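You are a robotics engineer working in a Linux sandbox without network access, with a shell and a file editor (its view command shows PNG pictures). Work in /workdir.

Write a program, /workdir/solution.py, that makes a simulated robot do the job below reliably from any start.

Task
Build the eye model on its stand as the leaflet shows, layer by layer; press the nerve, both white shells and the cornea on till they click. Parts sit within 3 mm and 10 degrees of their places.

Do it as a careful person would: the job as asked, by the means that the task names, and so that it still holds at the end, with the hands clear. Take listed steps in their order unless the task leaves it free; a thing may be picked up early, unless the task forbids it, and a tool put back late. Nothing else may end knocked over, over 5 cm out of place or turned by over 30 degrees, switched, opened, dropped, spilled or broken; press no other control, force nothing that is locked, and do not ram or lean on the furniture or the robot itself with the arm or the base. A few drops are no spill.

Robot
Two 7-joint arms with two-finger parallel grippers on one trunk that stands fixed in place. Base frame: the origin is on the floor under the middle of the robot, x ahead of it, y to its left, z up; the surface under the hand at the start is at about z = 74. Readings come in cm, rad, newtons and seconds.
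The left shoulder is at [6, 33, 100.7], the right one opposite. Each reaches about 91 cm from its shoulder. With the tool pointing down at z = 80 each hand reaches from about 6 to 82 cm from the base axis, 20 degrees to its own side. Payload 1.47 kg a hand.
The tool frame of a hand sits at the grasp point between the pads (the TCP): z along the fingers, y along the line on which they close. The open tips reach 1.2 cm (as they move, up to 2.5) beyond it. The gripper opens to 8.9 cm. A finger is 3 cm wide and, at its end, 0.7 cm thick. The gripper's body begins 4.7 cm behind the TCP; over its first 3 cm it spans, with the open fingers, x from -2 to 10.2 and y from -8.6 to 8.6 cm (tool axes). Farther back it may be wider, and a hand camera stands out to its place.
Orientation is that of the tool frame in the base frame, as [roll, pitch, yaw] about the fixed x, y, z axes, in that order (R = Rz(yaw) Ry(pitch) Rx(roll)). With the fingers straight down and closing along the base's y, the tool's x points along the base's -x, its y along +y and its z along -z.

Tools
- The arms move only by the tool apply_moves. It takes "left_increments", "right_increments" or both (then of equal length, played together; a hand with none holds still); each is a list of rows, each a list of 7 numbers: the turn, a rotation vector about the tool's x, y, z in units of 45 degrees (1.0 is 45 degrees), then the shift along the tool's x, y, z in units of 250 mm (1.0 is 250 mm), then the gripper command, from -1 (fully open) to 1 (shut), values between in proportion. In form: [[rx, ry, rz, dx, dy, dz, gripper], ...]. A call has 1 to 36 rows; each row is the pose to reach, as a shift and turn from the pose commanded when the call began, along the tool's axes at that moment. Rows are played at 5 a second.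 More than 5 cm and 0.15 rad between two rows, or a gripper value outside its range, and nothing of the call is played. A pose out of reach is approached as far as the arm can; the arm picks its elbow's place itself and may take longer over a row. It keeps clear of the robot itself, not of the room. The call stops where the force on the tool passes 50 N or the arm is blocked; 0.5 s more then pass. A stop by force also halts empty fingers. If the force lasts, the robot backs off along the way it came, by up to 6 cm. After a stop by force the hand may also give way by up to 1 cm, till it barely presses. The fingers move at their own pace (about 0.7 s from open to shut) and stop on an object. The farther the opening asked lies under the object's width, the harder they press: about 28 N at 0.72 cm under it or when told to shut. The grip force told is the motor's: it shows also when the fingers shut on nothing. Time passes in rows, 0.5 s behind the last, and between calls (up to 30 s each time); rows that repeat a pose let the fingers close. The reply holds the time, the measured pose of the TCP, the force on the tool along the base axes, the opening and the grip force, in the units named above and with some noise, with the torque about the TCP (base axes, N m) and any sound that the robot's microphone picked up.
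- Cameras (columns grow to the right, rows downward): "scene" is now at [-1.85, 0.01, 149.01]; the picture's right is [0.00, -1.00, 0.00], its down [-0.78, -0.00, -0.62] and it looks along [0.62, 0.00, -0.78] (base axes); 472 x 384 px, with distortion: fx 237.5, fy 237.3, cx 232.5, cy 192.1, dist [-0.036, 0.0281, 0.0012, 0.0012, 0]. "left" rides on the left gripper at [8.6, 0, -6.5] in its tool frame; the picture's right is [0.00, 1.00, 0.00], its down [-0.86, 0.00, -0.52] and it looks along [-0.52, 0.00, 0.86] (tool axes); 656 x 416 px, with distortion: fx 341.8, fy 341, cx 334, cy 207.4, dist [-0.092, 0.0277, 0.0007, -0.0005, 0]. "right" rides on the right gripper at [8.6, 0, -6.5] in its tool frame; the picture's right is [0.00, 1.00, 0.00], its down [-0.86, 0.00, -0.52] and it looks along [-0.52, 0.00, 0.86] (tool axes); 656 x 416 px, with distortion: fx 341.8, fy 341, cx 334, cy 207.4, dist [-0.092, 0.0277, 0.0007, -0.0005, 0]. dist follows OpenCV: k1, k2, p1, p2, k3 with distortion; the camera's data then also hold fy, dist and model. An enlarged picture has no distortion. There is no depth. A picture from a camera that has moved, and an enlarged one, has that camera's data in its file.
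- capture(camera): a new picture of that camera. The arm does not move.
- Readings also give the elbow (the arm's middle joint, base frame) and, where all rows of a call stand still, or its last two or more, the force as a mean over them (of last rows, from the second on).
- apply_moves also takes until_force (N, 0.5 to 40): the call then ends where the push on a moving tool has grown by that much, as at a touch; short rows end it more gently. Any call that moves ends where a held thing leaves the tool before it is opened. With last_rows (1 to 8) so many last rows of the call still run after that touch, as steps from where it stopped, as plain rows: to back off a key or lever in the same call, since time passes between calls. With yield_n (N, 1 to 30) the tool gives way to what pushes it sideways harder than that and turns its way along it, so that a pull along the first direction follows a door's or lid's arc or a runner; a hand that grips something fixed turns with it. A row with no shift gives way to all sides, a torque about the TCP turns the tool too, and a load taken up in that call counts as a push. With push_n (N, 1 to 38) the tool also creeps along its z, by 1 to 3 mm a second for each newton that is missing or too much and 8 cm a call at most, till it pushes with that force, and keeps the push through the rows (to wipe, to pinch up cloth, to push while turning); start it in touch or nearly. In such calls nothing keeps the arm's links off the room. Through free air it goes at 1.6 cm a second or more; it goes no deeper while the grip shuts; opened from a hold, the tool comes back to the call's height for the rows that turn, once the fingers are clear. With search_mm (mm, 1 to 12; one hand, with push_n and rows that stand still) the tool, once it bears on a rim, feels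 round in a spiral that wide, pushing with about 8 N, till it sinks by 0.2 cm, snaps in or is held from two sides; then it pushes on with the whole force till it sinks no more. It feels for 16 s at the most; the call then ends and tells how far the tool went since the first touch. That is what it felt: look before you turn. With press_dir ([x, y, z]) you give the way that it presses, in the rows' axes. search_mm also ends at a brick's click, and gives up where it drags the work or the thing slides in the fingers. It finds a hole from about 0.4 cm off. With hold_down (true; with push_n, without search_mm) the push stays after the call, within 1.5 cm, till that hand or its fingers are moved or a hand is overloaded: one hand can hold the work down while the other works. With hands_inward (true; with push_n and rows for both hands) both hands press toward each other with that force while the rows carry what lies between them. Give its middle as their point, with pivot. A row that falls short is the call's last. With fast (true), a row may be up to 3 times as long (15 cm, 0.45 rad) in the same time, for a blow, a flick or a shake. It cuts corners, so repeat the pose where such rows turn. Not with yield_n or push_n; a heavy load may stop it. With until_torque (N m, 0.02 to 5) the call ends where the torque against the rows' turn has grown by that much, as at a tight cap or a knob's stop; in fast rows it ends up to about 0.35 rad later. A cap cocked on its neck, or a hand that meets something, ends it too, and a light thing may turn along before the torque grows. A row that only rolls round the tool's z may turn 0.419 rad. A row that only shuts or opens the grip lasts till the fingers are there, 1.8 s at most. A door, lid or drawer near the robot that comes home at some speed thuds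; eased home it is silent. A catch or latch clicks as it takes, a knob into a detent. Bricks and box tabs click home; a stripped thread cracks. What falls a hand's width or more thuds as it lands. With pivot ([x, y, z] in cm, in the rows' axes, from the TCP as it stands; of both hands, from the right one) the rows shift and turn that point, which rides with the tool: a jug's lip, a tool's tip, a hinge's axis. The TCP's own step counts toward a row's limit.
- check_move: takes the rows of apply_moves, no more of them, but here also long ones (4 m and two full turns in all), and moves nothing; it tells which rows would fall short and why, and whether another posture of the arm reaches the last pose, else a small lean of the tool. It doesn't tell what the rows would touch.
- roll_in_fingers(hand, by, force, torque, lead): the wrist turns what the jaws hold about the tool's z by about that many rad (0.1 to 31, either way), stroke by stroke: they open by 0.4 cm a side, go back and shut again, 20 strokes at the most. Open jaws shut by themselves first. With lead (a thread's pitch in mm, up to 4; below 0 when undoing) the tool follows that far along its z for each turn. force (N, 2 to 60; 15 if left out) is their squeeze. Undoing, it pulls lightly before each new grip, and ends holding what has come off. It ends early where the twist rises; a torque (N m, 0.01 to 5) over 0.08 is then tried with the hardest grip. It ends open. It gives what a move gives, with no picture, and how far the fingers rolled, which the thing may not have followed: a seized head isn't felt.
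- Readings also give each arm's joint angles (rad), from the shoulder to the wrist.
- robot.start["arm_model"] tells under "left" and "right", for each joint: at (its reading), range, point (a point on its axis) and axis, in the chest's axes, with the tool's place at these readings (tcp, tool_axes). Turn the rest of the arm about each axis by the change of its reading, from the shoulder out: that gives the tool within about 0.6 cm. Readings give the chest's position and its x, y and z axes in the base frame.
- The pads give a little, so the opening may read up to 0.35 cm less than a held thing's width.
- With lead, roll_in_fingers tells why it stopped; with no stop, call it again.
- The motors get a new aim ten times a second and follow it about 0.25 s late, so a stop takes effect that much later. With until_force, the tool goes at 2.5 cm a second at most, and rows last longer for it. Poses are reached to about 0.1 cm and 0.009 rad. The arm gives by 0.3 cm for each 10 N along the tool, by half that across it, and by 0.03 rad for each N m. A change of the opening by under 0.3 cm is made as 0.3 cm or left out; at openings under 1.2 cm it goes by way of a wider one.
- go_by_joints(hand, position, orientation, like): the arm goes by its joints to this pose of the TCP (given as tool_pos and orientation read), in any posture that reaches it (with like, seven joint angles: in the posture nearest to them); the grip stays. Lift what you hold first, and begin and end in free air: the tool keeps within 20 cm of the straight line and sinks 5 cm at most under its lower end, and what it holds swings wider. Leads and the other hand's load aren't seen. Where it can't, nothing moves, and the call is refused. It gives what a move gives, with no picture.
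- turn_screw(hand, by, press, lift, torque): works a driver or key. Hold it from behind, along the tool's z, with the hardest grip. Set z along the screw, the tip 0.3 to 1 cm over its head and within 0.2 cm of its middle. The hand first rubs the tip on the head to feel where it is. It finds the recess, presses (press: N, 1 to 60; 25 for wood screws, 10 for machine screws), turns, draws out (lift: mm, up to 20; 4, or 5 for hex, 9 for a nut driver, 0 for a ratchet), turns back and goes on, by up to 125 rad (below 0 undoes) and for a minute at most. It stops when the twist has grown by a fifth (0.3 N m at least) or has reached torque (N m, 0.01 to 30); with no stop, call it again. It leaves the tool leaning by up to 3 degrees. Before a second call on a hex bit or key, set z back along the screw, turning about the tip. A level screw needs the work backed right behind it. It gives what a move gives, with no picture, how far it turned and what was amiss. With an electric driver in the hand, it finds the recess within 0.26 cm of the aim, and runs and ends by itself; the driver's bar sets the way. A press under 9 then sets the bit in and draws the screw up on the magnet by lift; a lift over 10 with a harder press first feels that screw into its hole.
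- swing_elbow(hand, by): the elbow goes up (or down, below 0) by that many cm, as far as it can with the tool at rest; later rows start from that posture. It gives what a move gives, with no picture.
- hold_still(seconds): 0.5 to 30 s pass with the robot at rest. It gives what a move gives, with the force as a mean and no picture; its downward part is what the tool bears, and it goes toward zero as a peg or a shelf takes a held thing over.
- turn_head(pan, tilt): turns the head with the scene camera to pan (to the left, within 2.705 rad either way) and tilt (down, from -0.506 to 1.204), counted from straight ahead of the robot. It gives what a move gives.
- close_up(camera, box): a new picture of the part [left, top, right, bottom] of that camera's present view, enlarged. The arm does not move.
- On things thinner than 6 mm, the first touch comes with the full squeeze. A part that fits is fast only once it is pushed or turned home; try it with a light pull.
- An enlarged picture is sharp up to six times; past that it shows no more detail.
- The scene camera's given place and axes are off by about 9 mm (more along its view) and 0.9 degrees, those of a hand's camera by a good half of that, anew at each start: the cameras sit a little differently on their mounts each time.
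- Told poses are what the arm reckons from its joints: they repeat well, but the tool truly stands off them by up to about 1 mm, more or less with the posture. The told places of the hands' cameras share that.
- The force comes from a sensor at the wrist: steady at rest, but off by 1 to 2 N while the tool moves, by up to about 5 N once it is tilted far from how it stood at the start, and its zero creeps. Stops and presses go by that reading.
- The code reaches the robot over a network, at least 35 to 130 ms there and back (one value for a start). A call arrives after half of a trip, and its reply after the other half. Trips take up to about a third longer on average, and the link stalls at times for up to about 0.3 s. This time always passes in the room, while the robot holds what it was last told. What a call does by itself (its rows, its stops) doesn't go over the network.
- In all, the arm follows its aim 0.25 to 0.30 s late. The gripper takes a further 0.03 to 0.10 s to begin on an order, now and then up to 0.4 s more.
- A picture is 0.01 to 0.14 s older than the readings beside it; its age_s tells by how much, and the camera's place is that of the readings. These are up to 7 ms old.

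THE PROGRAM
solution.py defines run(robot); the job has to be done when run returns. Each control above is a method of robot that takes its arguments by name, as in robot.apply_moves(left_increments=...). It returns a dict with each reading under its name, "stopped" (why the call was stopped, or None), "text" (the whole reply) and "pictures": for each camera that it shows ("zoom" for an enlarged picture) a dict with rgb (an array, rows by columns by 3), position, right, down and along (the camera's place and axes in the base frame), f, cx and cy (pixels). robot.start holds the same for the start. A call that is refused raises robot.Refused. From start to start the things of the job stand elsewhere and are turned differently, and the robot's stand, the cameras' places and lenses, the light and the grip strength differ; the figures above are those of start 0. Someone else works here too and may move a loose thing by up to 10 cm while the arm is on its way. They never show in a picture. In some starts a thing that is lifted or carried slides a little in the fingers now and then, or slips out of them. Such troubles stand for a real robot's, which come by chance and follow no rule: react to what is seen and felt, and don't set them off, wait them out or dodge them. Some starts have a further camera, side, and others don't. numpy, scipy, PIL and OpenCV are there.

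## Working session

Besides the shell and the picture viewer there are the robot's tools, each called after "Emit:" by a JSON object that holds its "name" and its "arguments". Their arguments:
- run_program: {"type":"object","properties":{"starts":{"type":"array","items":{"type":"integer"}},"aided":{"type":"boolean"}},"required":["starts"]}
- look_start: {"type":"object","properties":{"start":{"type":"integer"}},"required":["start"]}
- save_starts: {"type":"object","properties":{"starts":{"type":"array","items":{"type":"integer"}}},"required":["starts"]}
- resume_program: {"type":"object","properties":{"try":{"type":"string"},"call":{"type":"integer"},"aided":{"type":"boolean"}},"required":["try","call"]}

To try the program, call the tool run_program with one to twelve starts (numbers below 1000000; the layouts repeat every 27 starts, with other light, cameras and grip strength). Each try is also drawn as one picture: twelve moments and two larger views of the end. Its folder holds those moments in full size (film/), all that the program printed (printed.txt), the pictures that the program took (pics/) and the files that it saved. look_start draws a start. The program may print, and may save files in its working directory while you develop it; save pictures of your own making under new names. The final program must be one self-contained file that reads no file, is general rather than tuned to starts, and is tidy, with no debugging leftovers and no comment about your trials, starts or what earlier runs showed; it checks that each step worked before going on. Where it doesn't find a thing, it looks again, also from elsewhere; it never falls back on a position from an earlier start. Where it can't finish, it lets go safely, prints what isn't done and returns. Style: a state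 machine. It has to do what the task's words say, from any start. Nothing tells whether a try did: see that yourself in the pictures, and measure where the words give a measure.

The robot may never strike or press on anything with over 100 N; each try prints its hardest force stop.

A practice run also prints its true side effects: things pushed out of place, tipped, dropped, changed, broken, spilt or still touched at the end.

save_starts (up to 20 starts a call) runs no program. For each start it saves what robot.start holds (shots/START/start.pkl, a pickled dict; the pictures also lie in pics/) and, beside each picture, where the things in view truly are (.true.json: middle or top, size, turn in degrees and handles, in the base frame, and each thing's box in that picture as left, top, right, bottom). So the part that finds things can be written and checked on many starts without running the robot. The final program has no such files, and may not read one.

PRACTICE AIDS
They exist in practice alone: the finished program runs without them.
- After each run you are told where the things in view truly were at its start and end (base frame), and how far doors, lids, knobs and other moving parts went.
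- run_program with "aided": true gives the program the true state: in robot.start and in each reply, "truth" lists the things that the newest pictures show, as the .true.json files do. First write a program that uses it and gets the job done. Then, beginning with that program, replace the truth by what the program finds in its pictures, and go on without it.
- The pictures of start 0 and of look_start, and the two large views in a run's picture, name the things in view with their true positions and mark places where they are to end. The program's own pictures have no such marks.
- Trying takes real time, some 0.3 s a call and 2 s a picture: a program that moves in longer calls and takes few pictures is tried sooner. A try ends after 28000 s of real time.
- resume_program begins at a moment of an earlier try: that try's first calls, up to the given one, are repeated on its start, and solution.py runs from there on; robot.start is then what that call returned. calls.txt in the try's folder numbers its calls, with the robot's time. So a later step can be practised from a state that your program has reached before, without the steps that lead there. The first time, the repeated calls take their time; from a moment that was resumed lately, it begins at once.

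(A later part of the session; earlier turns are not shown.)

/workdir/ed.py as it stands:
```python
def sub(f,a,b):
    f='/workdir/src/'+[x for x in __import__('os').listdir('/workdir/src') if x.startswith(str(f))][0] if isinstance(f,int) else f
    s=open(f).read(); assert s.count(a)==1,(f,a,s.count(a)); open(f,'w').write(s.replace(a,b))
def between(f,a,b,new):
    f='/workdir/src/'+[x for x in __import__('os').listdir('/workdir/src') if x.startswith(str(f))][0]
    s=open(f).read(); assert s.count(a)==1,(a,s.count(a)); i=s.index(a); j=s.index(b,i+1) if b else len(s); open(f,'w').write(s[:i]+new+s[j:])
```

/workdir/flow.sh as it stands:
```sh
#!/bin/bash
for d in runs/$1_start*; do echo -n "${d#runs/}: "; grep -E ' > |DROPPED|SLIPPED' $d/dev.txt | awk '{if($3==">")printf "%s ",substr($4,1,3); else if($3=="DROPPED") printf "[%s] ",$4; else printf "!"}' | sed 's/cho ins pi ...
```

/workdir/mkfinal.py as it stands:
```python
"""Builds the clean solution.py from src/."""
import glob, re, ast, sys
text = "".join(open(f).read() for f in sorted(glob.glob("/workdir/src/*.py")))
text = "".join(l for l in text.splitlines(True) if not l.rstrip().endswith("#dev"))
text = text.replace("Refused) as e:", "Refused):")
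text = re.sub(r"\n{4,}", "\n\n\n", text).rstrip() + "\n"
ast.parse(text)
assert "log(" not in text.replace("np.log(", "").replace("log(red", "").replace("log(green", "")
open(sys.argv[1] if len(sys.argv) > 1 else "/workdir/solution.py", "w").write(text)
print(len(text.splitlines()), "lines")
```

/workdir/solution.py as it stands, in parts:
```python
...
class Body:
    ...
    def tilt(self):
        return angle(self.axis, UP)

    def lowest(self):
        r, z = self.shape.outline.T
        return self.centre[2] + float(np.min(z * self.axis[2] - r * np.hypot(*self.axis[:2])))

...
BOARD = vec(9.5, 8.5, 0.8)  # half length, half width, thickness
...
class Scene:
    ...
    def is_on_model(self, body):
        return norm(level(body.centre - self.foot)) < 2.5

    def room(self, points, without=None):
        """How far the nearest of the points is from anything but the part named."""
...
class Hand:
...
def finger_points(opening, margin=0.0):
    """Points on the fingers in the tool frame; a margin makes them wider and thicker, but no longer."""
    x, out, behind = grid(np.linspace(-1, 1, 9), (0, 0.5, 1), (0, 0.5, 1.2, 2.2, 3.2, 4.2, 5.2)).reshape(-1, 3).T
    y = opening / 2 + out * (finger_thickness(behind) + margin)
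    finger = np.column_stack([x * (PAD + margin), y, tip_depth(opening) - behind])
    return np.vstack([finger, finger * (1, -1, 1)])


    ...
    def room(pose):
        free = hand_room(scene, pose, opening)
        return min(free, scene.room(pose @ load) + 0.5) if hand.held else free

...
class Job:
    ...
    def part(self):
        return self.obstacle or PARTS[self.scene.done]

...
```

```bash
cd /workdir; ./flow.sh 038; ./flow.sh 039; for r in 038_start1018 039_start1023; do echo == $r; grep -E "shut|verify iris|SLIP|put down|found|inspect " runs/$r/dev.txt | grep -v " > " | cut -c1-150; done
```

```text
038_start1018: ver pic ins ver pic car rel R cho ins pic car ali low ver sto 
039_start1023: ver pic ins pic ins pic car rel rec !sur rev ver sur rev ver pre ver pre ver pic car ali low ver sto cho ins pic car ali low ver sto R cho ins pic car ali low ver sto 
== 038_start1018
532 #8 verify iris [0.00 -0.05 0.12] 3.20 0.66 0.66 at [60.0 12.1 84.9] t3 err [-0.00 -0.12 0.20] tilt 180
546 #15 shut [-0.00 -0.06 0.04] 1.77 0.10 [0.40 0.10 0.10]
555 #23 inspect iris [-0.00 0.06 -1.00] 0.70 0.49 at [60.1 12.1 84.9] t176 err [0.00 -0.14 0.15] tilt 180
562 #31 verify iris [0.10 -0.06 0.09] 3.51 0.69 0.69 at [60.1 12.1 84.9] t4 err [0.00 -0.14 0.16] tilt 180
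577 #38 shut [0.01 0.00 -0.15] 2.75 26.80 [0.10 0.00 0.10]
594 #52 put down 34.01 [48.99 7.52 76.07] [0.68 0.68 0.28] drop 0.60 [-0.02 0.02 0.03] [0.41 0.41 -0.82] [0.64 0.46 0.16 2.11 -0.98 0.86 -0.81]
605 #60 inspect iris [0.77 0.64 -0.00] 0.91 0.78 at [49.3 7.6 75.4] t90 err [-0.05 -0.04 0.04] tilt 90
614 #67 shut [-0.02 -0.01 -0.18] 2.86 28.00 [-0.20 -0.20 0.30]
620 #73 put down 13.74 [48.95 7.37 75.39] [0.75 0.43 0.50] drop 0.01 [-0.05 -0.13 0.00] [0.22 0.13 -0.97] [0.48 0.38 0.12 2.21 -0.60 0.51 -1.51]
630 #81 inspect iris [0.01 -0.01 1.00] 0.88 0.88 at [48.8 7.3 74.3] t1 err [-0.02 -0.08 0.08] tilt 0
642 #88 shut [-0.01 -0.06 -0.09] 2.86 26.60 [0.20 0.30 2.60]
661 #111 verify iris [0.14 -0.01 0.03] 2.09 0.80 0.79 at [60.2 12.1 84.8] t2 err [0.06 -0.07 0.09] tilt 0
== 039_start1023
664 #8 verify iris [0.06 0.08 0.05] 1.50 0.76 0.76 at [61.5 3.2 84.8] t2 err [-0.11 -0.03 0.06] tilt 180
679 #15 shut [-0.00 0.00 0.06] 1.84 0.30 [0.00 -0.20 1.40]
688 #23 inspect iris [0.02 0.05 -1.00] 0.79 0.56 at [61.9 3.6 84.9] t177 err [-0.12 0.01 0.10] tilt 177
701 #30 shut [-0.01 0.05 -0.06] 1.73 0.80 [0.40 -0.40 0.60]
710 #38 inspect iris [0.02 0.11 -0.99] 0.82 0.58 at [60.8 2.5 84.9] t173 err [-0.08 0.02 0.10] tilt 173
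724 #45 shut [-0.04 -0.03 -0.31] 3.08 26.70 [0.10 0.20 0.70]
738 #58 SLIPPED [48.63 -6.93 78.91] 1.73
758 #76 found iris 0.62 at [50.0 -6.0 74.6] t2 err [-0.00 -0.07 0.41] tilt 180
758 #76 found front shell 0.80 at [70.3 -24.8 76.2] t0 err [0.01 -0.08 0.07] tilt 0
758 #76 found cornea 0.75 at [63.1 -17.0 75.7] t6 err [-0.11 -0.06 0.20] tilt 0
798 #100 found iris 0.67 at [50.0 -5.9 74.6] t1 err [0.01 0.01 0.36] tilt 180
798 #100 found ring 0.66 at [81.6 -6.7 74.8] t1 err [-0.29 -0.04 0.31] tilt 0
798 #100 found front shell 0.80 at [70.3 -24.7 76.2] t0 err [0.01 -0.03 0.12] tilt 0
798 #100 found cornea 0.75 at [63.0 -16.9 75.9] t5 err [-0.16 0.03 0.38] tilt 0
868 #153 shut [0.07 0.02 -0.12] 2.09 27.80 [-0.30 0.60 2.70]
912 #191 inspect ring [-0.00 0.00 1.00] 0.86 0.86 at [81.8 -6.8 74.5] t0 err [-0.11 -0.13 -0.02] tilt 0
930 #199 shut [-0.00 -0.03 -0.00] 3.47 23.90 [0.80 -0.10 0.30]
955 #228 inspect iris [0.01 -0.00 -1.00] 0.85 0.59 at [49.9 -5.9 74.4] t180 err [-0.09 -0.01 0.16] tilt 180
974 #236 shut [0.05 -0.10 -0.25] 2.75 27.40 [-0.20 0.50 -0.90]
986 #243 put down 33.93 [44.19 -0.84 75.84] [0.68 -0.68 0.28] drop 0.51 [-0.06 -0.10 -0.09] [0.41 -0.41 -0.82] [0.89 0.51 0.07 2.02 -0.83 0.93 -0.78]
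999 #251 inspect iris [0.01 -0.00 1.00] 0.87 0.87 at [43.2 -0.1 74.3] t0 err [-0.08 -0.09 0.06] tilt 0
1010 #258 shut [0.10 0.01 -0.06] 2.81 27.20 [-0.80 -0.90 2.80]
1028 #281 verify iris [0.17 -0.09 -0.01] 0.05 0.80 0.80 at [61.6 3.0 84.7] t0 err [-0.02 -0.09 0.03] tilt 0
```

```bash
cd /workdir && python mkfinal.py && python unused.py solution.py; diff final_v1.py solution.py; awk 'length>130' solution.py | wc -l; cp solution.py final_v2.py; rm -rf src_ctx10b; cp -r src src_ctx10b; cat sheet_verify.py sheet_events.py
```

```text
1935 lines
undefined set()
235c235
< REVERSIBLE = ("lens", "iris")
---
> REVERSIBLE = ("lens", "iris")  # their edges are the same either way up
576a577,589
> def streaked_side_up(iris, views, others):
>     """The iris with its axis out of its front, which is streaked where the back is plain."""
>     view = max(views, key=lambda one: abs(unit(one.eye - iris.centre) @ iris.axis) * share_seen(iris, one, others))
>     face = iris.axis * np.sign((view.eye - iris.centre) @ iris.axis)
>     spins = np.arange(0.7, 1.2, 0.06)[:, None] * np.exp(2j * np.pi * np.arange(120) / 120)
>     points = np.dstack([spins.real, spins.imag, np.full(spins.shape, iris.shape.height / 2)]) @ frame_on(face).T
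>     shade = np.log(view.sample(iris.centre + points)).mean((0, 2))
>     streaked = np.median(np.abs(2 * shade - np.roll(shade, 3) - np.roll(shade, -3))) > 0.045
>     iris = copy.copy(iris)
>     iris.axis = face if streaked else -face
>     return iris
> 
> 
583c596
<     """Glass parts have much the same outline either way up. But from close by only the upright
---
>     """Some parts have much the same outline either way up. But from close by only the upright
584a598,599
>     if body.name == "iris":
>         return streaked_side_up(body, views, others)
816c831
<         self.width = 2 * self.shape.radius
---
>         self.width, self.thin = 2 * self.shape.radius, self.shape.height < 0.5
827c842
<     Part("iris", "ring", 10.5, 0.25, (0.2,), 0.4, 0.4, 0.0, 72),
---
>     Part("iris", "ring", 10.5, 0.25, (0.2,), 0.4, 0.4, 0.0, 78),
1205c1220
<     boxes = ((-2, -span, -11), (2, span, -4.7)), ((2, -3, -10), (10.2, 3, -4.7)), ((-4.4, -4.4, -30), (4.4, 4.4, -11))
---
>     boxes = ((-2, -span, -11), (2, span, -4.7)), ((2, -3, -10), (10.2, 3, -4.7)), ((-4.6, -4.4, -30), (4.4, 4.4, -8.1))
1344c1359,1360
<     """For each lean of the tool over the table: the cost of letting the part go there, and the TCP's height."""
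---
>     """For each lean of the tool over the table: the cost of letting the part go there, and the TCP's height.
>     A thin part that falls on its edge bounces and rolls."""
1348c1364
<         yield unrest(part, body.tilt()) + 5 * (height + body.lowest()), lean, height
---
>         yield unrest(part, body.tilt()) + (20 if part.thin else 5) * (height + body.lowest()), lean, height
1372c1388,1389
<     """Ways to hold a part: the tool's lean from its axis, the height pinched, the bite, and a cost."""
---
>     """Ways to hold a part: the tool's lean from its axis, the height pinched, the bite, and a cost.
>     A thin part that lies upside down is reached only at its upper edge, by the corners of the pads."""
1379c1396
<                 yield lean, part.shape.waist, bite, 12 * (0.55 - bite)
---
>                 yield lean, 0.0 if part.thin else part.shape.waist, bite, 12 * (0.55 - bite)
1385c1402,1404
<     options, onward, width = [], {}, round(part.width, 1)
---
>     options, onward, width, corner, steepest = [], {}, round(part.width, 1), PAD - 0.4, STEEPEST
>     if part.thin and body.tilt() > 172:  # it is turned over from a hand that lies as flat as its back allows
>         body, corner, steepest = Body(body.name, body.centre, -UP), PAD - 0.1, 72.0
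1391c1410
<         if angle(axes[:, 2], -UP) > STEEPEST or abs(axes[2, 1]) > 0.5:
---
>         if angle(axes[:, 2], -UP) > steepest or abs(axes[2, 1]) > 0.5:
1393c1412
<         for x in {0.0, round(-np.clip(2 * axes[2, 0], -1.1, 1.1), 1)}:
---
>         for x in {0.0, round(-np.clip(2 * axes[2, 0], -corner, corner), 1)}:
1486c1505
<         self.views, self.goal, self.obstacle, self.presses, self.misses = [], None, None, 0, 0
---
>         self.views, self.goal, self.obstacle, self.presses, self.deeper = [], None, None, 0, 0.0
1727c1746,1753
<         hand.go(pose.shifted(-UP * 0.15 * min(self.misses, 2)), step=0.3, until_force=6)
---
>         lies_low = now.tilt() < 12 and scene.room(pose @ finger_points(opening), part.name) < 0.5
>         if part.thin and (lies_low or now.tilt() > 168) and not scene.is_on_model(body):
>             # The pads get enough of its rim only if the fingertips come down on what it lies on.
>             hand.go(pose.shifted(-UP * 0.7), step=0.15, until_force=4)
>             if hand.stopped:
>                 now = now.placed(Pose(UP * ((hand.pose @ finger_points(part.width))[:, 2].min() - now.lowest())))
>         else:
>             hand.go(pose.shifted(-UP * self.deeper), step=0.3, until_force=6)
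1729,1730c1755,1757
<         if abs(hand.opening - part.width + 0.1) > 0.5:
<             self.misses += 1
---
>         excess = hand.opening - part.width + 0.1
>         if abs(excess) > 0.5:
>             self.deeper = np.clip(self.deeper + (0.15 if excess < 0 else -0.1), -0.2, 0.3)
1838a1866,1867
>         if part.name == "iris":
>             body = scene.loose[part.name] = streaked_side_up(body, self.views, others)
1871c1900
<         self.link.clicked, self.presses, self.misses = False, 0, 0
---
>         self.link.clicked, self.presses, self.deeper = False, 0, 0.0
0
import sys, glob, os
from PIL import Image, ImageDraw
def pics_by_call(run):
    calls = [l.split() for l in open(f"runs/{run}/calls.txt")]
    takes = [int(c[0]) for c in calls if c[-1] in ("capture", "close_up")]
    fs = [f for f in sorted(glob.glob(f"runs/{run}/pics/*.png"), key=lambda f: int(os.path.basename(f).split('_')[0])) if not os.path.basename(f).startswith("000")]
    return dict(zip(takes, fs))
W, H = 108, 108
rows = []
for run in sys.argv[2:]:
    p = pics_by_call(run)
    # a verification is two pairs of enlarged pictures, four calls apart
    v = [c for c in p if all(c + d in p and "zoom" in p[c + d] for d in (0, 1, 4, 5)) and c + 2 not in p and c - 1 not in p]
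    rows.append((run, [(c, p[c]) for c in v]))
n = max(len(r) for _, r in rows)
sheet = Image.new("RGB", (n * W, len(rows) * H))
for r, (run, ps) in enumerate(rows):
    for k, (c, f) in enumerate(ps):
        im = Image.open(f).convert("RGB"); w, h = im.size
        im = im.crop(((w - h) // 2, 0, (w + h) // 2, h)).resize((W, H), Image.LANCZOS)
        d = ImageDraw.Draw(im); d.rectangle((0, 0, 55, 11), fill=0); d.text((1, 0), f"{run[9:]} {c}", fill=(255, 255, 0))
        sheet.paste(im, (k * W, r * H))
sheet.save(sys.argv[1]); print(sheet.size)
import sys, glob, os
from PIL import Image, ImageDraw
def pics_by_call(run):
    calls = [l.split() for l in open(f"runs/{run}/calls.txt")]
    takes = [int(c[0]) for c in calls if c[-1] in ("capture", "close_up")]
    fs = [f for f in sorted(glob.glob(f"runs/{run}/pics/*.png"), key=lambda f: int(os.path.basename(f).split('_')[0])) if not os.path.basename(f).startswith("000")]
    assert len(fs) == len(takes), (len(fs), len(takes))
    return list(zip(takes, fs))
W, H = 232, 148
events = [a.split(":") for a in sys.argv[2:]]
rows = []
for run, call in events:
    ps = pics_by_call(run); k = next(i for i, (c, f) in enumerate(ps) if c >= int(call))
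    zo = [p for p in ps[k:] if "zoom" in p[1]]
    rows.append((run, ps[max(k - 6, 0):k])); rows.append((run, zo[:6]))
sheet = Image.new("RGB", (6 * W, len(rows) * H))
for r, (run, ps) in enumerate(rows):
    for k, (c, f) in enumerate(ps):
        im = Image.open(f).convert("RGB"); im.thumbnail((W, H))
        d = ImageDraw.Draw(im); d.rectangle((0, 0, 110, 11), fill=0); d.text((1, 0), f"{run[4:]} call {c}", fill=(255, 255, 0))
        sheet.paste(im, (k * W, r * H))
sheet.save(sys.argv[1])
```

```bash
cd /workdir && python - <<'E'
from ed import *
sub(60,'''        lies_low = now.tilt() < 12 and scene.room(pose @ finger_points(opening), part.name) < 0.5
        if part.thin and (lies_low or now.tilt() > 168) and not scene.is_on_model(body):
            # The pads get enough of its rim only if the fingertips come down on what it lies on.
''','''        if part.thin and abs(now.axis[2]) > 0.98 and now.lowest() < scene.table + BOARD[2] + 0.4:
            # Flat on the table or a board, it gives the pads enough rim only if the fingertips come right down.
''')
E
python mkfinal.py && python unused.py solution.py; cp solution.py final_v2.py; rm -rf src_ctx10b; cp -r src src_ctx10b; df -h /workdir | tail -1
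```

```text
1934 lines
undefined set()
/dev/vda        252G  4.1G   78G   6% /
```

Emit:
{"name": "run_program", "arguments": {"starts": [2000,2001,2002,2003,2004,2005,2006,2007,2008,2009,2010,2011]}}

```text
start 2000: the program ran to its end; ended at 616 s after 557 calls; force stops 0; side effects: none; picture: runs/040_start2000/film.png
truly, at the start (base frame, cm): model stand middle [48.7, 11.5, 75.2], turned 87.0 degrees; choroid cup middle [65.8, 23.6, 76.2], turned 81.0 degrees; retina cup middle [67.2, -1.2, 75.7], turned -164.0 degrees; vitreous body middle [56.2, -2.2, 76.2], turned -90.0 degrees; model lens middle [50.5, -2.2, 76.0], turned -90.0 degrees; ciliary ring middle [49.5, 33.4, 75.3], turned 125.0 degrees; iris disc middle [57.6, 25.8, 75.8], turned -81.0 degrees; optic nerve middle [55.6, 29.5, 75.6], turned 169.0 degrees; back sclera shell middle [59.8, 37.5, 76.5], turned 171.0 degrees; front sclera shell middle [60.2, -15.5, 76.1], turned 92.0 degrees; cornea middle [53.5, -8.4, 75.5], turned 40.0 degrees; left model board middle [57.9, 30.4, 74.9], turned -81.0 degrees; orange t-shirt middle [55.2, 58.7, 76.8], its own corners (two of the hem, then the upper outer ends) [[48.9, 60.5, 74.2], [51.7, 51.8, 74.2], [54.8, 49.1, 74.1], [50.8, 66.9, 74.1]], the middle of its top edge [65.1, 56.6, 74.2], 20% lying open; right model board middle [56.7, -6.7, 74.8], turned -90.0 degrees
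truly, at the end (base frame, cm): model stand middle [48.7, 11.5, 75.2], turned 87.0 degrees; choroid cup middle [48.7, 11.5, 81.8], turned 71.0 degrees; retina cup middle [48.7, 11.5, 82.1], turned -3.0 degrees; vitreous body middle [48.7, 11.5, 82.4], turned -76.0 degrees; model lens middle [48.7, 11.5, 84.0], turned -74.0 degrees; ciliary ring middle [48.7, 11.5, 84.2], turned 115.0 degrees; iris disc middle [48.8, 11.5, 84.7], turned 177.0 degrees; optic nerve middle [48.7, 11.5, 77.7], turned -139.0 degrees; back sclera shell middle [48.7, 11.5, 81.1], turned 146.0 degrees; front sclera shell middle [48.7, 11.5, 84.1], turned -177.0 degrees; cornea middle [48.7, 11.5, 85.8], turned 55.0 degrees; orange t-shirt middle [55.2, 58.7, 76.8], its own corners (two of the hem, then the upper outer ends) [[48.9, 60.5, 74.2], [51.7, 51.8, 74.2], [54.8, 49.1, 74.1], [50.8, 66.9, 74.1]], the middle of its top edge [65.1, 56.6, 74.2], 20% lying open; left model board middle [57.9, 30.4, 74.9], turned -81.0 degrees
The eye model is built.

start 2001: the program ran to its end; ended at 558 s after 510 calls; force stops 0; side effects: none; picture: runs/040_start2001/film.png
truly, at the start (base frame, cm): model stand middle [60.4, -2.2, 75.2], turned 73.0 degrees; choroid cup middle [75.3, 16.2, 76.2], turned 103.0 degrees; retina cup middle [63.3, -28.8, 76.2], turned 29.0 degrees; vitreous body middle [67.3, -17.1, 76.2], turned -90.0 degrees; model lens middle [61.6, -17.1, 76.0], turned -90.0 degrees; ciliary ring middle [68.0, 21.5, 75.3], turned 67.0 degrees; iris disc middle [66.3, 13.2, 75.8], turned -93.0 degrees; optic nerve middle [59.2, 16.5, 75.6], turned 25.0 degrees; back sclera shell middle [76.6, 25.3, 76.5], turned 72.0 degrees; front sclera shell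 middle [72.0, -28.9, 76.1], turned -170.0 degrees; cornea middle [65.2, -22.1, 75.5], turned -101.0 degrees; right model board middle [67.8, -21.6, 74.8], turned -90.0 degrees; orange t-shirt middle [65.2, 43.7, 76.8], its own corners (two of the hem, then the upper outer ends) [[58.9, 45.5, 74.2], [61.7, 36.8, 74.2], [64.8, 34.1, 74.1], [60.8, 52.0, 74.1]], the middle of its top edge [75.1, 41.6, 74.2], 20% lying open; eye model leaflet middle [91.9, -0.5, 87.3], turned -91.0 degrees
truly, at the end (base frame, cm): model stand middle [60.4, -2.2, 75.2], turned 73.0 degrees; choroid cup middle [60.5, -2.2, 81.8], turned 83.0 degrees; retina cup middle [60.5, -2.2, 82.1], turned 54.0 degrees; vitreous body middle [60.5, -2.2, 82.4], turned -80.0 degrees; model lens middle [60.5, -2.2, 84.0], turned -79.0 degrees; ciliary ring middle [60.4, -2.2, 84.2], turned 48.0 degrees; iris disc middle [60.4, -2.1, 84.7], turned 154.0 degrees; optic nerve middle [60.4, -2.2, 77.7], turned -149.0 degrees; back sclera shell middle [60.4, -2.2, 81.1], turned 51.0 degrees; front sclera shell middle [60.4, -2.2, 84.1], turned -145.0 degrees; cornea middle [60.4, -2.2, 85.8], turned -80.0 degrees; orange t-shirt middle [65.2, 43.7, 76.8], its own corners (two of the hem, then the upper outer ends) [[58.9, 45.5, 74.2], [61.7, 36.8, 74.2], [64.8, 34.1, 74.1], [60.8, 52.0, 74.1]], the middle of its top edge [75.1, 41.6, 74.2], 20% lying open
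The eye model is built.

start 2002: the program ran to its end; ended at 519 s after 477 calls; force stops 0; side effects: none; picture: runs/040_start2002/film.png
truly, at the start (base frame, cm): model stand middle [55.1, -8.5, 75.2], turned -91.0 degrees; choroid cup middle [55.8, 4.4, 76.2], turned 19.0 degrees; retina cup middle [67.2, -21.8, 76.2], turned -90.0 degrees; vitreous body middle [60.5, -19.3, 76.3], turned 62.0 degrees; model lens middle [55.5, -21.9, 76.0], turned -90.0 degrees; ciliary ring middle [63.7, 17.9, 75.3], turned 66.0 degrees; iris disc middle [62.9, 6.3, 75.8], turned -97.0 degrees; optic nerve middle [58.6, 11.2, 75.6], turned 47.0 degrees; back sclera shell middle [69.7, 2.8, 76.5], turned -51.0 degrees; front sclera shell middle [69.1, -35.1, 75.9], turned -148.0 degrees; cornea middle [54.7, -32.2, 75.7], turned -166.0 degrees; left model board middle [64.4, 10.6, 74.9], turned -97.0 degrees; right model board middle [61.7, -26.4, 74.8], turned -90.0 degrees; orange t-shirt middle [60.2, 38.7, 76.8], its own corners (two of the hem, then the upper outer ends) [[53.9, 40.5, 74.2], [56.8, 31.8, 74.2], [59.8, 29.1, 74.1], [55.8, 46.9, 74.1]], the middle of its top edge [70.2, 36.6, 74.2], 20% lying open
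truly, at the end (base frame, cm): model stand middle [55.1, -8.5, 75.2], turned -91.0 degrees; choroid cup middle [55.2, -8.5, 81.8], turned 4.0 degrees; retina cup middle [55.2, -8.4, 82.1], turned -80.0 degrees; vitreous body middle [55.2, -8.5, 82.4], turned 56.0 degrees; model lens middle [55.2, -8.4, 84.0], turned -79.0 degrees; ciliary ring middle [55.2, -8.4, 84.2], turned 36.0 degrees; iris disc middle [55.1, -8.4, 84.7], turned -110.0 degrees; optic nerve middle [55.1, -8.5, 77.7], turned -160.0 degrees; back sclera shell middle [55.1, -8.5, 81.1], turned -66.0 degrees; front sclera shell middle [55.1, -8.5, 84.1], turned -96.0 degrees; cornea middle [55.1, -8.5, 85.8], turned -144.0 degrees; orange t-shirt middle [60.2, 38.7, 76.8], its own corners (two of the hem, then the upper outer ends) [[53.9, 40.5, 74.2], [56.8, 31.8, 74.2], [59.8, 29.1, 74.1], [55.8, 46.9, 74.1]], the middle of its top edge [70.2, 36.6, 74.2], 20% lying open; right model board middle [61.7, -26.3, 74.8], turned -90.0 degrees
The eye model is built.

start 2003: the program ran to its end; ended at 564 s after 495 calls; force stops 0; side effects: none; picture: runs/040_start2003/film.png
truly, at the start (base frame, cm): model stand middle [47.9, 7.0, 75.2], turned 177.0 degrees; choroid cup middle [66.3, 16.9, 75.8], turned -11.0 degrees; retina cup middle [65.1, -11.0, 76.2], turned 46.0 degrees; vitreous body middle [54.6, -2.8, 76.2], turned 15.0 degrees; model lens middle [49.8, -6.3, 76.0], turned -89.0 degrees; ciliary ring middle [53.5, 27.9, 75.3], turned 144.0 degrees; iris disc middle [55.7, 21.8, 75.8], turned -90.0 degrees; optic nerve middle [61.6, 21.7, 75.6], turned -110.0 degrees; back sclera shell middle [65.6, 30.2, 76.5], turned -142.0 degrees; front sclera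 shell middle [48.9, -13.7, 76.3], turned 78.0 degrees; cornea middle [48.3, -2.7, 75.5], turned -164.0 degrees; right model board middle [56.1, -10.6, 74.8], turned -89.0 degrees; left model board middle [56.7, 26.3, 74.9], turned -90.0 degrees; eye model leaflet middle [84.6, 1.3, 87.3], turned -93.0 degrees
truly, at the end (base frame, cm): model stand middle [47.9, 7.0, 75.2], turned 177.0 degrees; choroid cup middle [48.0, 7.0, 81.8], turned -119.0 degrees; retina cup middle [47.9, 7.0, 82.1], turned 78.0 degrees; vitreous body middle [47.9, 7.0, 82.4], turned 14.0 degrees; model lens middle [48.0, 6.9, 84.0], turned -43.0 degrees; ciliary ring middle [48.0, 6.9, 84.2], turned 50.0 degrees; iris disc middle [48.1, 6.9, 84.7], turned -109.0 degrees; optic nerve middle [47.9, 7.0, 77.7], turned -21.0 degrees; back sclera shell middle [47.9, 7.0, 81.1], turned -178.0 degrees; front sclera shell middle [47.9, 7.0, 84.1], turned 105.0 degrees; cornea middle [47.9, 7.0, 85.8], turned -134.0 degrees; orange t-shirt middle [55.2, 53.7, 76.8], its own corners (two of the hem, then the upper outer ends) [[48.9, 55.5, 74.2], [51.8, 46.8, 74.2], [54.8, 44.1, 74.1], [50.8, 61.9, 74.1]], the middle of its top edge [65.2, 51.6, 74.2], 20% lying open; left model board middle [56.7, 26.3, 74.9], turned -90.0 degrees
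The eye model is built.

start 2004: the program ran to its end; ended at 659 s after 544 calls; force stops 0; side effects: none; picture: runs/040_start2004/film.png
truly, at the start (base frame, cm): model stand middle [61.1, -9.2, 75.2], turned -17.0 degrees; choroid cup middle [71.0, 6.9, 76.2], turned -98.0 degrees; retina cup middle [68.1, -24.7, 76.2], turned -102.0 degrees; vitreous body middle [62.2, -23.5, 76.2], turned -102.0 degrees; model lens middle [56.6, -22.3, 76.0], turned -102.0 degrees; ciliary ring middle [54.0, 16.9, 75.1], turned 153.0 degrees; iris disc middle [61.9, 8.6, 75.8], turned -98.0 degrees; optic nerve middle [65.5, 0.5, 74.8], turned 89.0 degrees; back sclera shell middle [51.5, 9.3, 75.8], turned 67.0 degrees; front sclera shell middle [64.2, -33.2, 76.1], turned -147.0 degrees; cornea middle [53.8, -27.8, 75.5], turned -96.0 degrees; right model board middle [61.8, -28.0, 74.8], turned -102.0 degrees; left model board middle [63.5, 12.9, 74.9], turned -98.0 degrees; orange t-shirt middle [60.2, 38.7, 76.8], its own corners (two of the hem, then the upper outer ends) [[53.9, 40.5, 74.2], [56.8, 31.8, 74.2], [59.8, 29.1, 74.1], [55.8, 46.9, 74.1]], the middle of its top edge [70.2, 36.6, 74.2], 20% lying open
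truly, at the end (base frame, cm): model stand middle [61.1, -9.2, 75.2], turned -17.0 degrees; choroid cup middle [61.1, -9.2, 81.8], turned -104.0 degrees; retina cup middle [61.1, -9.2, 82.1], turned -93.0 degrees; vitreous body middle [61.1, -9.2, 82.4], turned -96.0 degrees; model lens middle [61.1, -9.2, 84.0], turned -93.0 degrees; ciliary ring middle [61.1, -9.2, 84.2], turned -17.0 degrees; iris disc middle [61.1, -9.2, 84.7], turned -100.0 degrees; optic nerve middle [61.1, -9.2, 77.7], turned -135.0 degrees; back sclera shell middle [61.1, -9.2, 81.1], turned 129.0 degrees; front sclera shell middle [61.1, -9.2, 84.1], turned -105.0 degrees; cornea middle [61.1, -9.2, 85.8], turned -70.0 degrees; orange t-shirt middle [60.2, 38.7, 76.8], its own corners (two of the hem, then the upper outer ends) [[53.9, 40.5, 74.2], [56.8, 31.8, 74.2], [59.8, 29.1, 74.1], [55.8, 46.9, 74.1]], the middle of its top edge [70.2, 36.6, 74.2], 20% lying open; right model board middle [61.8, -28.0, 74.8], turned -102.0 degrees
The eye model is built.

start 2005: the program ran to its end; ended at 608 s after 514 calls; force stops 0; side effects: none; picture: runs/040_start2005/film.png
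truly, at the start (base frame, cm): model stand middle [66.7, -6.9, 75.2], turned -108.0 degrees; choroid cup middle [71.7, 6.8, 76.2], turned -90.0 degrees; retina cup middle [75.2, -21.8, 76.2], turned 134.0 degrees; vitreous body middle [67.0, -26.2, 76.2], turned 11.0 degrees; model lens middle [60.5, -22.2, 76.0], turned -90.0 degrees; ciliary ring middle [56.7, 16.0, 75.1], turned -114.0 degrees; iris disc middle [65.7, 6.8, 75.8], turned -90.0 degrees; optic nerve middle [64.5, 18.5, 75.6], turned -59.0 degrees; back sclera shell middle [77.6, 18.9, 75.8], turned -98.0 degrees; front sclera shell middle [76.4, -33.4, 75.9], turned 84.0 degrees; cornea middle [57.3, -33.9, 75.5], turned -64.0 degrees; left model board middle [66.7, 11.3, 74.9], turned -90.0 degrees; orange t-shirt middle [65.2, 38.7, 76.8], its own corners (two of the hem, then the upper outer ends) [[58.9, 40.5, 74.2], [61.8, 31.8, 74.2], [64.8, 29.1, 74.1], [60.8, 47.0, 74.1]], the middle of its top edge [75.2, 36.6, 74.2], 20% lying open; right model board middle [66.7, -26.7, 74.8], turned -90.0 degrees
truly, at the end (base frame, cm): model stand middle [66.7, -6.9, 75.2], turned -108.0 degrees; choroid cup middle [66.7, -6.9, 81.8], turned -102.0 degrees; retina cup middle [66.7, -6.9, 82.1], turned 135.0 degrees; vitreous body middle [66.7, -6.9, 82.4], turned 35.0 degrees; model lens middle [66.6, -6.9, 84.0], turned -79.0 degrees; ciliary ring middle [66.6, -7.0, 84.2], turned 72.0 degrees; iris disc middle [66.6, -7.0, 84.7], turned -118.0 degrees; optic nerve middle [66.7, -6.9, 77.7], turned -151.0 degrees; back sclera shell middle [66.7, -6.9, 81.1], turned -70.0 degrees; front sclera shell middle [66.7, -6.9, 84.1], turned 91.0 degrees; cornea middle [66.7, -6.9, 85.8], turned -39.0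 degrees; orange t-shirt middle [65.2, 38.7, 76.8], its own corners (two of the hem, then the upper outer ends) [[58.9, 40.5, 74.2], [61.8, 31.8, 74.2], [64.8, 29.1, 74.1], [60.8, 47.0, 74.1]], the middle of its top edge [75.2, 36.6, 74.2], 20% lying open; right model board middle [66.7, -26.7, 74.8], turned -90.0 degrees
The eye model is built.

start 2006: the program ran to its end; ended at 584 s after 516 calls; force stops 0; side effects: none; picture: runs/040_start2006/film.png
truly, at the start (base frame, cm): model stand middle [58.2, -7.4, 75.2], turned -30.0 degrees; choroid cup middle [66.1, 10.2, 76.2], turned -82.0 degrees; retina cup middle [66.6, -24.9, 76.2], turned -93.0 degrees; vitreous body middle [60.7, -24.6, 76.2], turned -93.0 degrees; model lens middle [55.0, -24.3, 76.0], turned -93.0 degrees; ciliary ring middle [52.1, 17.5, 75.3], turned 6.0 degrees; iris disc middle [60.2, 9.4, 75.8], turned -82.0 degrees; optic nerve middle [59.5, 13.6, 75.6], turned 2.0 degrees; back sclera shell middle [68.3, 18.6, 76.5], turned -55.0 degrees; front sclera shell middle [69.7, -34.9, 76.1], turned -155.0 degrees; cornea middle [57.3, -35.2, 75.5], turned 12.0 degrees; left model board middle [60.6, 14.0, 74.9], turned -82.0 degrees; right model board middle [60.9, -29.1, 74.8], turned -93.0 degrees; orange t-shirt middle [60.2, 38.7, 76.8], its own corners (two of the hem, then the upper outer ends) [[53.9, 40.5, 74.2], [56.8, 31.8, 74.2], [59.8, 29.1, 74.1], [55.8, 46.9, 74.1]], the middle of its top edge [70.2, 36.6, 74.2], 20% lying open
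truly, at the end (base frame, cm): model stand middle [58.2, -7.4, 75.2], turned -30.0 degrees; choroid cup middle [58.2, -7.4, 81.8], turned -102.0 degrees; retina cup middle [58.2, -7.5, 82.1], turned -82.0 degrees; vitreous body middle [58.2, -7.5, 82.4], turned -83.0 degrees; model lens middle [58.2, -7.4, 84.0], turned -83.0 degrees; ciliary ring middle [58.2, -7.4, 84.2], turned 0.0 degrees; iris disc middle [58.2, -7.4, 84.7], turned 174.0 degrees; optic nerve middle [58.2, -7.4, 77.7], turned -166.0 degrees; back sclera shell middle [58.2, -7.4, 81.1], turned -75.0 degrees; front sclera shell middle [58.2, -7.4, 84.1], turned -130.0 degrees; cornea middle [58.2, -7.4, 85.8], turned 38.0 degrees; orange t-shirt middle [60.2, 38.7, 76.8], its own corners (two of the hem, then the upper outer ends) [[53.9, 40.5, 74.2], [56.8, 31.8, 74.2], [59.8, 29.1, 74.1], [55.8, 46.9, 74.1]], the middle of its top edge [70.2, 36.6, 74.2], 20% lying open; right model board middle [60.9, -29.1, 74.8], turned -93.0 degrees
The eye model is built.

start 2007: the program ran to its end; ended at 606 s after 542 calls; force stops 0; side effects: none; picture: runs/040_start2007/film.png
truly, at the start (base frame, cm): model stand middle [63.0, 6.8, 75.2], turned -110.0 degrees; choroid cup middle [70.5, 19.4, 76.2], turned -30.0 degrees; retina cup middle [72.2, -9.4, 75.7], turned -64.0 degrees; vitreous body middle [60.9, -9.4, 76.3], turned -116.0 degrees; model lens middle [55.5, -6.8, 76.0], turned -94.0 degrees; ciliary ring middle [55.8, 31.1, 75.3], turned -180.0 degrees; iris disc middle [62.0, 21.9, 75.8], turned -90.0 degrees; optic nerve middle [61.4, 27.2, 75.6], turned -86.0 degrees; back sclera shell middle [70.2, 34.8, 76.5], turned 37.0 degrees; front sclera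 shell middle [65.6, -16.3, 76.1], turned -94.0 degrees; cornea middle [53.1, -18.6, 75.5], turned 146.0 degrees; left model board middle [63.0, 26.4, 74.9], turned -90.0 degrees; orange t-shirt middle [60.2, 53.7, 76.8], its own corners (two of the hem, then the upper outer ends) [[53.9, 55.5, 74.2], [56.7, 46.8, 74.2], [59.8, 44.1, 74.1], [55.8, 61.9, 74.1]], the middle of its top edge [70.1, 51.6, 74.2], 20% lying open; right model board middle [61.4, -11.8, 74.8], turned -94.0 degrees
truly, at the end (base frame, cm): model stand middle [63.0, 6.8, 75.2], turned -110.0 degrees; choroid cup middle [63.0, 6.8, 81.8], turned -39.0 degrees; retina cup middle [62.9, 6.8, 82.1], turned -64.0 degrees; vitreous body middle [62.9, 6.8, 82.4], turned -27.0 degrees; model lens middle [62.8, 6.8, 84.0], turned -89.0 degrees; ciliary ring middle [62.9, 6.8, 84.2], turned 33.0 degrees; iris disc middle [62.9, 6.8, 84.7], turned -162.0 degrees; optic nerve middle [63.0, 6.8, 77.7], turned -151.0 degrees; back sclera shell middle [63.0, 6.8, 81.1], turned 11.0 degrees; front sclera shell middle [63.0, 6.8, 84.1], turned -73.0 degrees; cornea middle [63.0, 6.8, 85.8], turned 165.0 degrees; orange t-shirt middle [60.2, 53.7, 76.8], its own corners (two of the hem, then the upper outer ends) [[53.9, 55.5, 74.2], [56.7, 46.8, 74.2], [59.8, 44.1, 74.1], [55.8, 61.9, 74.1]], the middle of its top edge [70.1, 51.6, 74.2], 20% lying open; left model board middle [63.0, 26.4, 74.9], turned -90.0 degrees
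The eye model is built.

start 2008: the program ran to its end; ended at 503 s after 489 calls; force stops 0; side effects: none; picture: runs/040_start2008/film.png
truly, at the start (base frame, cm): model stand middle [51.8, 8.1, 75.2], turned -110.0 degrees; choroid cup middle [64.9, 19.5, 76.2], turned -174.0 degrees; retina cup middle [48.0, -20.3, 76.2], turned -105.0 degrees; vitreous body middle [66.1, -9.0, 76.2], turned -8.0 degrees; model lens middle [51.5, -7.8, 76.0], turned -100.0 degrees; ciliary ring middle [48.7, 34.6, 75.3], turned -167.0 degrees; iris disc middle [55.0, 22.9, 75.8], turned -88.0 degrees; optic nerve middle [54.6, 28.0, 75.6], turned -72.0 degrees; back sclera shell middle [66.7, 30.0, 75.8], turned 68.0 degrees; front sclera shell middle [56.5, -16.3, 76.1], turned 22.0 degrees; cornea middle [49.1, -11.7, 75.5], turned 3.0 degrees; right model board middle [56.8, -13.3, 74.8], turned -100.0 degrees; left model board middle [55.8, 27.5, 74.9], turned -88.0 degrees
truly, at the end (base frame, cm): model stand middle [51.8, 8.1, 75.2], turned -110.0 degrees; choroid cup middle [51.8, 8.1, 81.8], turned 176.0 degrees; vitreous body middle [51.8, 8.1, 82.4], turned 21.0 degrees; model lens middle [51.8, 8.1, 84.0], turned -70.0 degrees; ciliary ring middle [51.8, 8.1, 84.2], turned 108.0 degrees; iris disc middle [51.9, 8.1, 84.7], turned -96.0 degrees; optic nerve middle [51.8, 8.1, 77.7], turned -121.0 degrees; back sclera shell middle [51.8, 8.1, 81.1], turned 81.0 degrees; front sclera shell middle [51.8, 8.1, 84.1], turned 53.0 degrees; cornea middle [51.8, 8.1, 85.8], turned 17.0 degrees; orange t-shirt middle [55.2, 53.7, 76.8], its own corners (two of the hem, then the upper outer ends) [[48.9, 55.5, 74.2], [51.7, 46.8, 74.2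], [54.8, 44.1, 74.1], [50.8, 61.9, 74.1]], the middle of its top edge [65.1, 51.6, 74.2], 20% lying open; left model board middle [55.8, 27.5, 74.9], turned -88.0 degrees; right model board middle [56.8, -13.3, 74.8], turned -100.0 degrees
The eye model is built.

start 2009: the program ran to its end; ended at 571 s after 503 calls; force stops 0; side effects: none; picture: runs/040_start2009/film.png
truly, at the start (base frame, cm): model stand middle [56.2, 2.2, 75.2], turned -89.0 degrees; choroid cup middle [62.8, 13.0, 76.2], turned 26.0 degrees; retina cup middle [56.7, -18.9, 76.2], turned -87.0 degrees; vitreous body middle [55.3, -11.7, 76.2], turned -87.0 degrees; model lens middle [49.6, -12.0, 76.0], turned -87.0 degrees; ciliary ring middle [49.2, 27.0, 75.3], turned -176.0 degrees; iris disc middle [55.7, 17.2, 75.8], turned -95.0 degrees; optic nerve middle [63.4, 26.4, 75.6], turned 140.0 degrees; back sclera shell middle [56.6, 25.2, 76.5], turned 44.0 degrees; front sclera shell middle [65.3, -23.1, 75.9], turned -19.0 degrees; cornea middle [46.3, -22.8, 75.2], turned -126.0 degrees; orange t-shirt middle [55.2, 48.7, 76.8], its own corners (two of the hem, then the upper outer ends) [[48.9, 50.5, 74.2], [51.7, 41.8, 74.2], [54.8, 39.1, 74.1], [50.8, 56.9, 74.1]], the middle of its top edge [65.1, 46.6, 74.2], 20% lying open; right model board middle [56.1, -16.1, 74.8], turned -87.0 degrees
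truly, at the end (base frame, cm): model stand middle [56.2, 2.2, 75.2], turned -89.0 degrees; choroid cup middle [56.2, 2.2, 81.8], turned 21.0 degrees; vitreous body middle [56.2, 2.2, 82.4], turned -87.0 degrees; model lens middle [56.1, 2.2, 84.0], turned -82.0 degrees; ciliary ring middle [56.1, 2.2, 84.2], turned 179.0 degrees; iris disc middle [56.2, 2.2, 84.7], turned -115.0 degrees; optic nerve middle [56.2, 2.2, 77.7], turned -160.0 degrees; back sclera shell middle [56.2, 2.2, 81.1], turned 24.0 degrees; front sclera shell middle [56.2, 2.2, 84.1], turned 7.0 degrees; cornea middle [56.2, 2.2, 85.8], turned -128.0 degrees; orange t-shirt middle [55.2, 48.7, 76.8], its own corners (two of the hem, then the upper outer ends) [[48.9, 50.5, 74.2], [51.7, 41.8, 74.2], [54.8, 39.1, 74.1], [50.8, 56.9, 74.1]], the middle of its top edge [65.1, 46.6, 74.2], 20% lying open; left model board middle [57.1, 21.6, 74.9], turned -95.0 degrees; right model board middle [56.1, -16.1, 74.8], turned -87.0 degrees
The eye model is built.

start 2010: the program ran to its end; ended at 549 s after 499 calls; force stops 0; side effects: none; picture: runs/040_start2010/film.png
truly, at the start (base frame, cm): model stand middle [48.3, 13.3, 75.2], turned -8.0 degrees; choroid cup middle [59.6, 27.1, 76.2], turned -89.0 degrees; retina cup middle [63.9, 1.1, 76.2], turned -112.0 degrees; vitreous body middle [55.1, -2.8, 76.2], turned -87.0 degrees; model lens middle [49.4, -3.2, 76.0], turned -87.0 degrees; ciliary ring middle [47.0, 40.3, 75.2], turned -93.0 degrees; iris disc middle [53.6, 27.0, 75.8], turned -89.0 degrees; optic nerve middle [51.3, 30.8, 75.6], turned -160.0 degrees; back sclera shell middle [62.4, 37.4, 76.5], turned 65.0 degrees; front sclera shell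 middle [64.7, -8.4, 76.1], turned 118.0 degrees; cornea middle [50.2, -10.9, 75.7], turned -51.0 degrees; left model board middle [54.6, 31.6, 74.9], turned -89.0 degrees; right model board middle [55.9, -7.3, 74.8], turned -87.0 degrees; orange t-shirt middle [55.2, 58.7, 76.8], its own corners (two of the hem, then the upper outer ends) [[48.9, 60.5, 74.2], [51.7, 51.8, 74.2], [54.8, 49.1, 74.1], [50.8, 66.9, 74.1]], the middle of its top edge [65.1, 56.6, 74.2], 20% lying open; eye model leaflet middle [80.9, 20.1, 87.3], turned -82.0 degrees
truly, at the end (base frame, cm): model stand middle [48.3, 13.3, 75.2], turned -8.0 degrees; choroid cup middle [48.4, 13.4, 81.8], turned -115.0 degrees; retina cup middle [48.4, 13.4, 82.1], turned -107.0 degrees; vitreous body middle [48.4, 13.4, 82.4], turned -76.0 degrees; model lens middle [48.4, 13.4, 84.0], turned -73.0 degrees; ciliary ring middle [48.4, 13.4, 84.2], turned -164.0 degrees; iris disc middle [48.4, 13.4, 84.7], turned -99.0 degrees; optic nerve middle [48.3, 13.3, 77.7], turned -120.0 degrees; back sclera shell middle [48.3, 13.3, 81.1], turned 40.0 degrees; front sclera shell middle [48.3, 13.3, 84.1], turned 133.0 degrees; cornea middle [48.3, 13.3, 85.8], turned -35.0 degrees; orange t-shirt middle [55.2, 58.7, 76.8], its own corners (two of the hem, then the upper outer ends) [[48.9, 60.5, 74.2], [51.7, 51.8, 74.2], [54.8, 49.1, 74.1], [50.8, 66.9, 74.1]], the middle of its top edge [65.1, 56.6, 74.2], 20% lying open; left model board middle [54.6, 31.6, 74.9], turned -89.0 degrees
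The eye model is built.

start 2011: the program ran to its end; ended at 527 s after 502 calls; force stops 0; side effects: none; picture: runs/040_start2011/film.png
truly, at the start (base frame, cm): model stand middle [62.1, 2.9, 75.2], turned -75.0 degrees; choroid cup middle [76.9, 16.2, 76.2], turned 6.0 degrees; retina cup middle [75.5, -12.1, 76.2], turned -33.0 degrees; vitreous body middle [66.8, -13.0, 76.2], turned -74.0 degrees; model lens middle [61.3, -14.6, 76.0], turned -74.0 degrees; ciliary ring middle [66.9, 28.3, 75.3], turned 54.0 degrees; iris disc middle [67.2, 16.6, 75.8], turned -87.0 degrees; optic nerve middle [60.0, 29.9, 75.4], turned 104.0 degrees; back sclera shell middle [59.0, 17.8, 76.5], turned -154.0 degrees; front sclera shell middle [73.3, -24.4, 76.1], turned 104.0 degrees; cornea middle [69.4, -19.4, 75.5], turned -168.0 degrees; right model board middle [68.5, -17.2, 74.8], turned -74.0 degrees; orange t-shirt middle [65.2, 48.7, 76.8], its own corners (two of the hem, then the upper outer ends) [[58.9, 50.5, 74.2], [61.7, 41.8, 74.2], [64.8, 39.1, 74.1], [60.8, 57.0, 74.1]], the middle of its top edge [75.1, 46.6, 74.2], 20% lying open
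truly, at the end (base frame, cm): model stand middle [62.1, 2.9, 75.2], turned -75.0 degrees; choroid cup middle [62.2, 2.9, 81.8], turned 0.0 degrees; retina cup middle [62.2, 2.9, 82.1], turned -41.0 degrees; vitreous body middle [62.2, 2.9, 82.4], turned -57.0 degrees; model lens middle [62.1, 2.9, 84.0], turned -54.0 degrees; ciliary ring middle [62.1, 2.9, 84.2], turned 29.0 degrees; iris disc middle [62.0, 2.9, 84.7], turned -94.0 degrees; optic nerve middle [62.1, 2.9, 77.7], turned -149.0 degrees; back sclera shell middle [62.1, 2.9, 81.1], turned -165.0 degrees; front sclera shell middle [62.1, 2.9, 84.1], turned 139.0 degrees; cornea middle [62.1, 2.9, 85.8], turned -148.0 degrees; orange t-shirt middle [65.2, 48.7, 76.8], its own corners (two of the hem, then the upper outer ends) [[58.9, 50.5, 74.2], [61.7, 41.8, 74.2], [64.8, 39.1, 74.1], [60.8, 57.0, 74.1]], the middle of its top edge [75.1, 46.6, 74.2], 20% lying open
The eye model is built.
```

```bash
cd /workdir; python sheet_verify.py /tmp/v.png $(for s in $(seq 2000 2011); do echo 040_start$s; done); for s in $(seq 2000 2011); do echo -n "$s captures: "; awk '$NF=="capture"{printf "%s ",$1}' runs/040_start$s/calls.txt; echo; done; head -5 runs/040_start2000/calls.txt; ls runs/040_start2000; cat runs/040_start2000/printed.txt
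```

```text
(1296, 1296)
2000 captures: 5 8 13 16 25 35 
2001 captures: 5 8 13 16 25 35 
2002 captures: 5 8 13 16 25 35 
2003 captures: 5 8 13 16 25 35 
2004 captures: 5 8 13 16 25 35 415 418 423 426 
2005 captures: 5 8 13 16 25 35 
2006 captures: 5 8 13 16 25 35 
2007 captures: 5 8 13 16 25 35 
2008 captures: 5 8 13 16 25 35 
2009 captures: 5 8 13 16 25 35 
2010 captures: 5 8 13 16 25 35 
2011 captures: 5 8 13 16 25 35 
1 6.8 s go_by_joints
2 8.5 s go_by_joints
3 8.6 s check_move
4 10.1 s apply_moves
5 10.2 s capture
calls.txt
film
film.png
pics
printed.txt
solution.py
The eye model is built.
```

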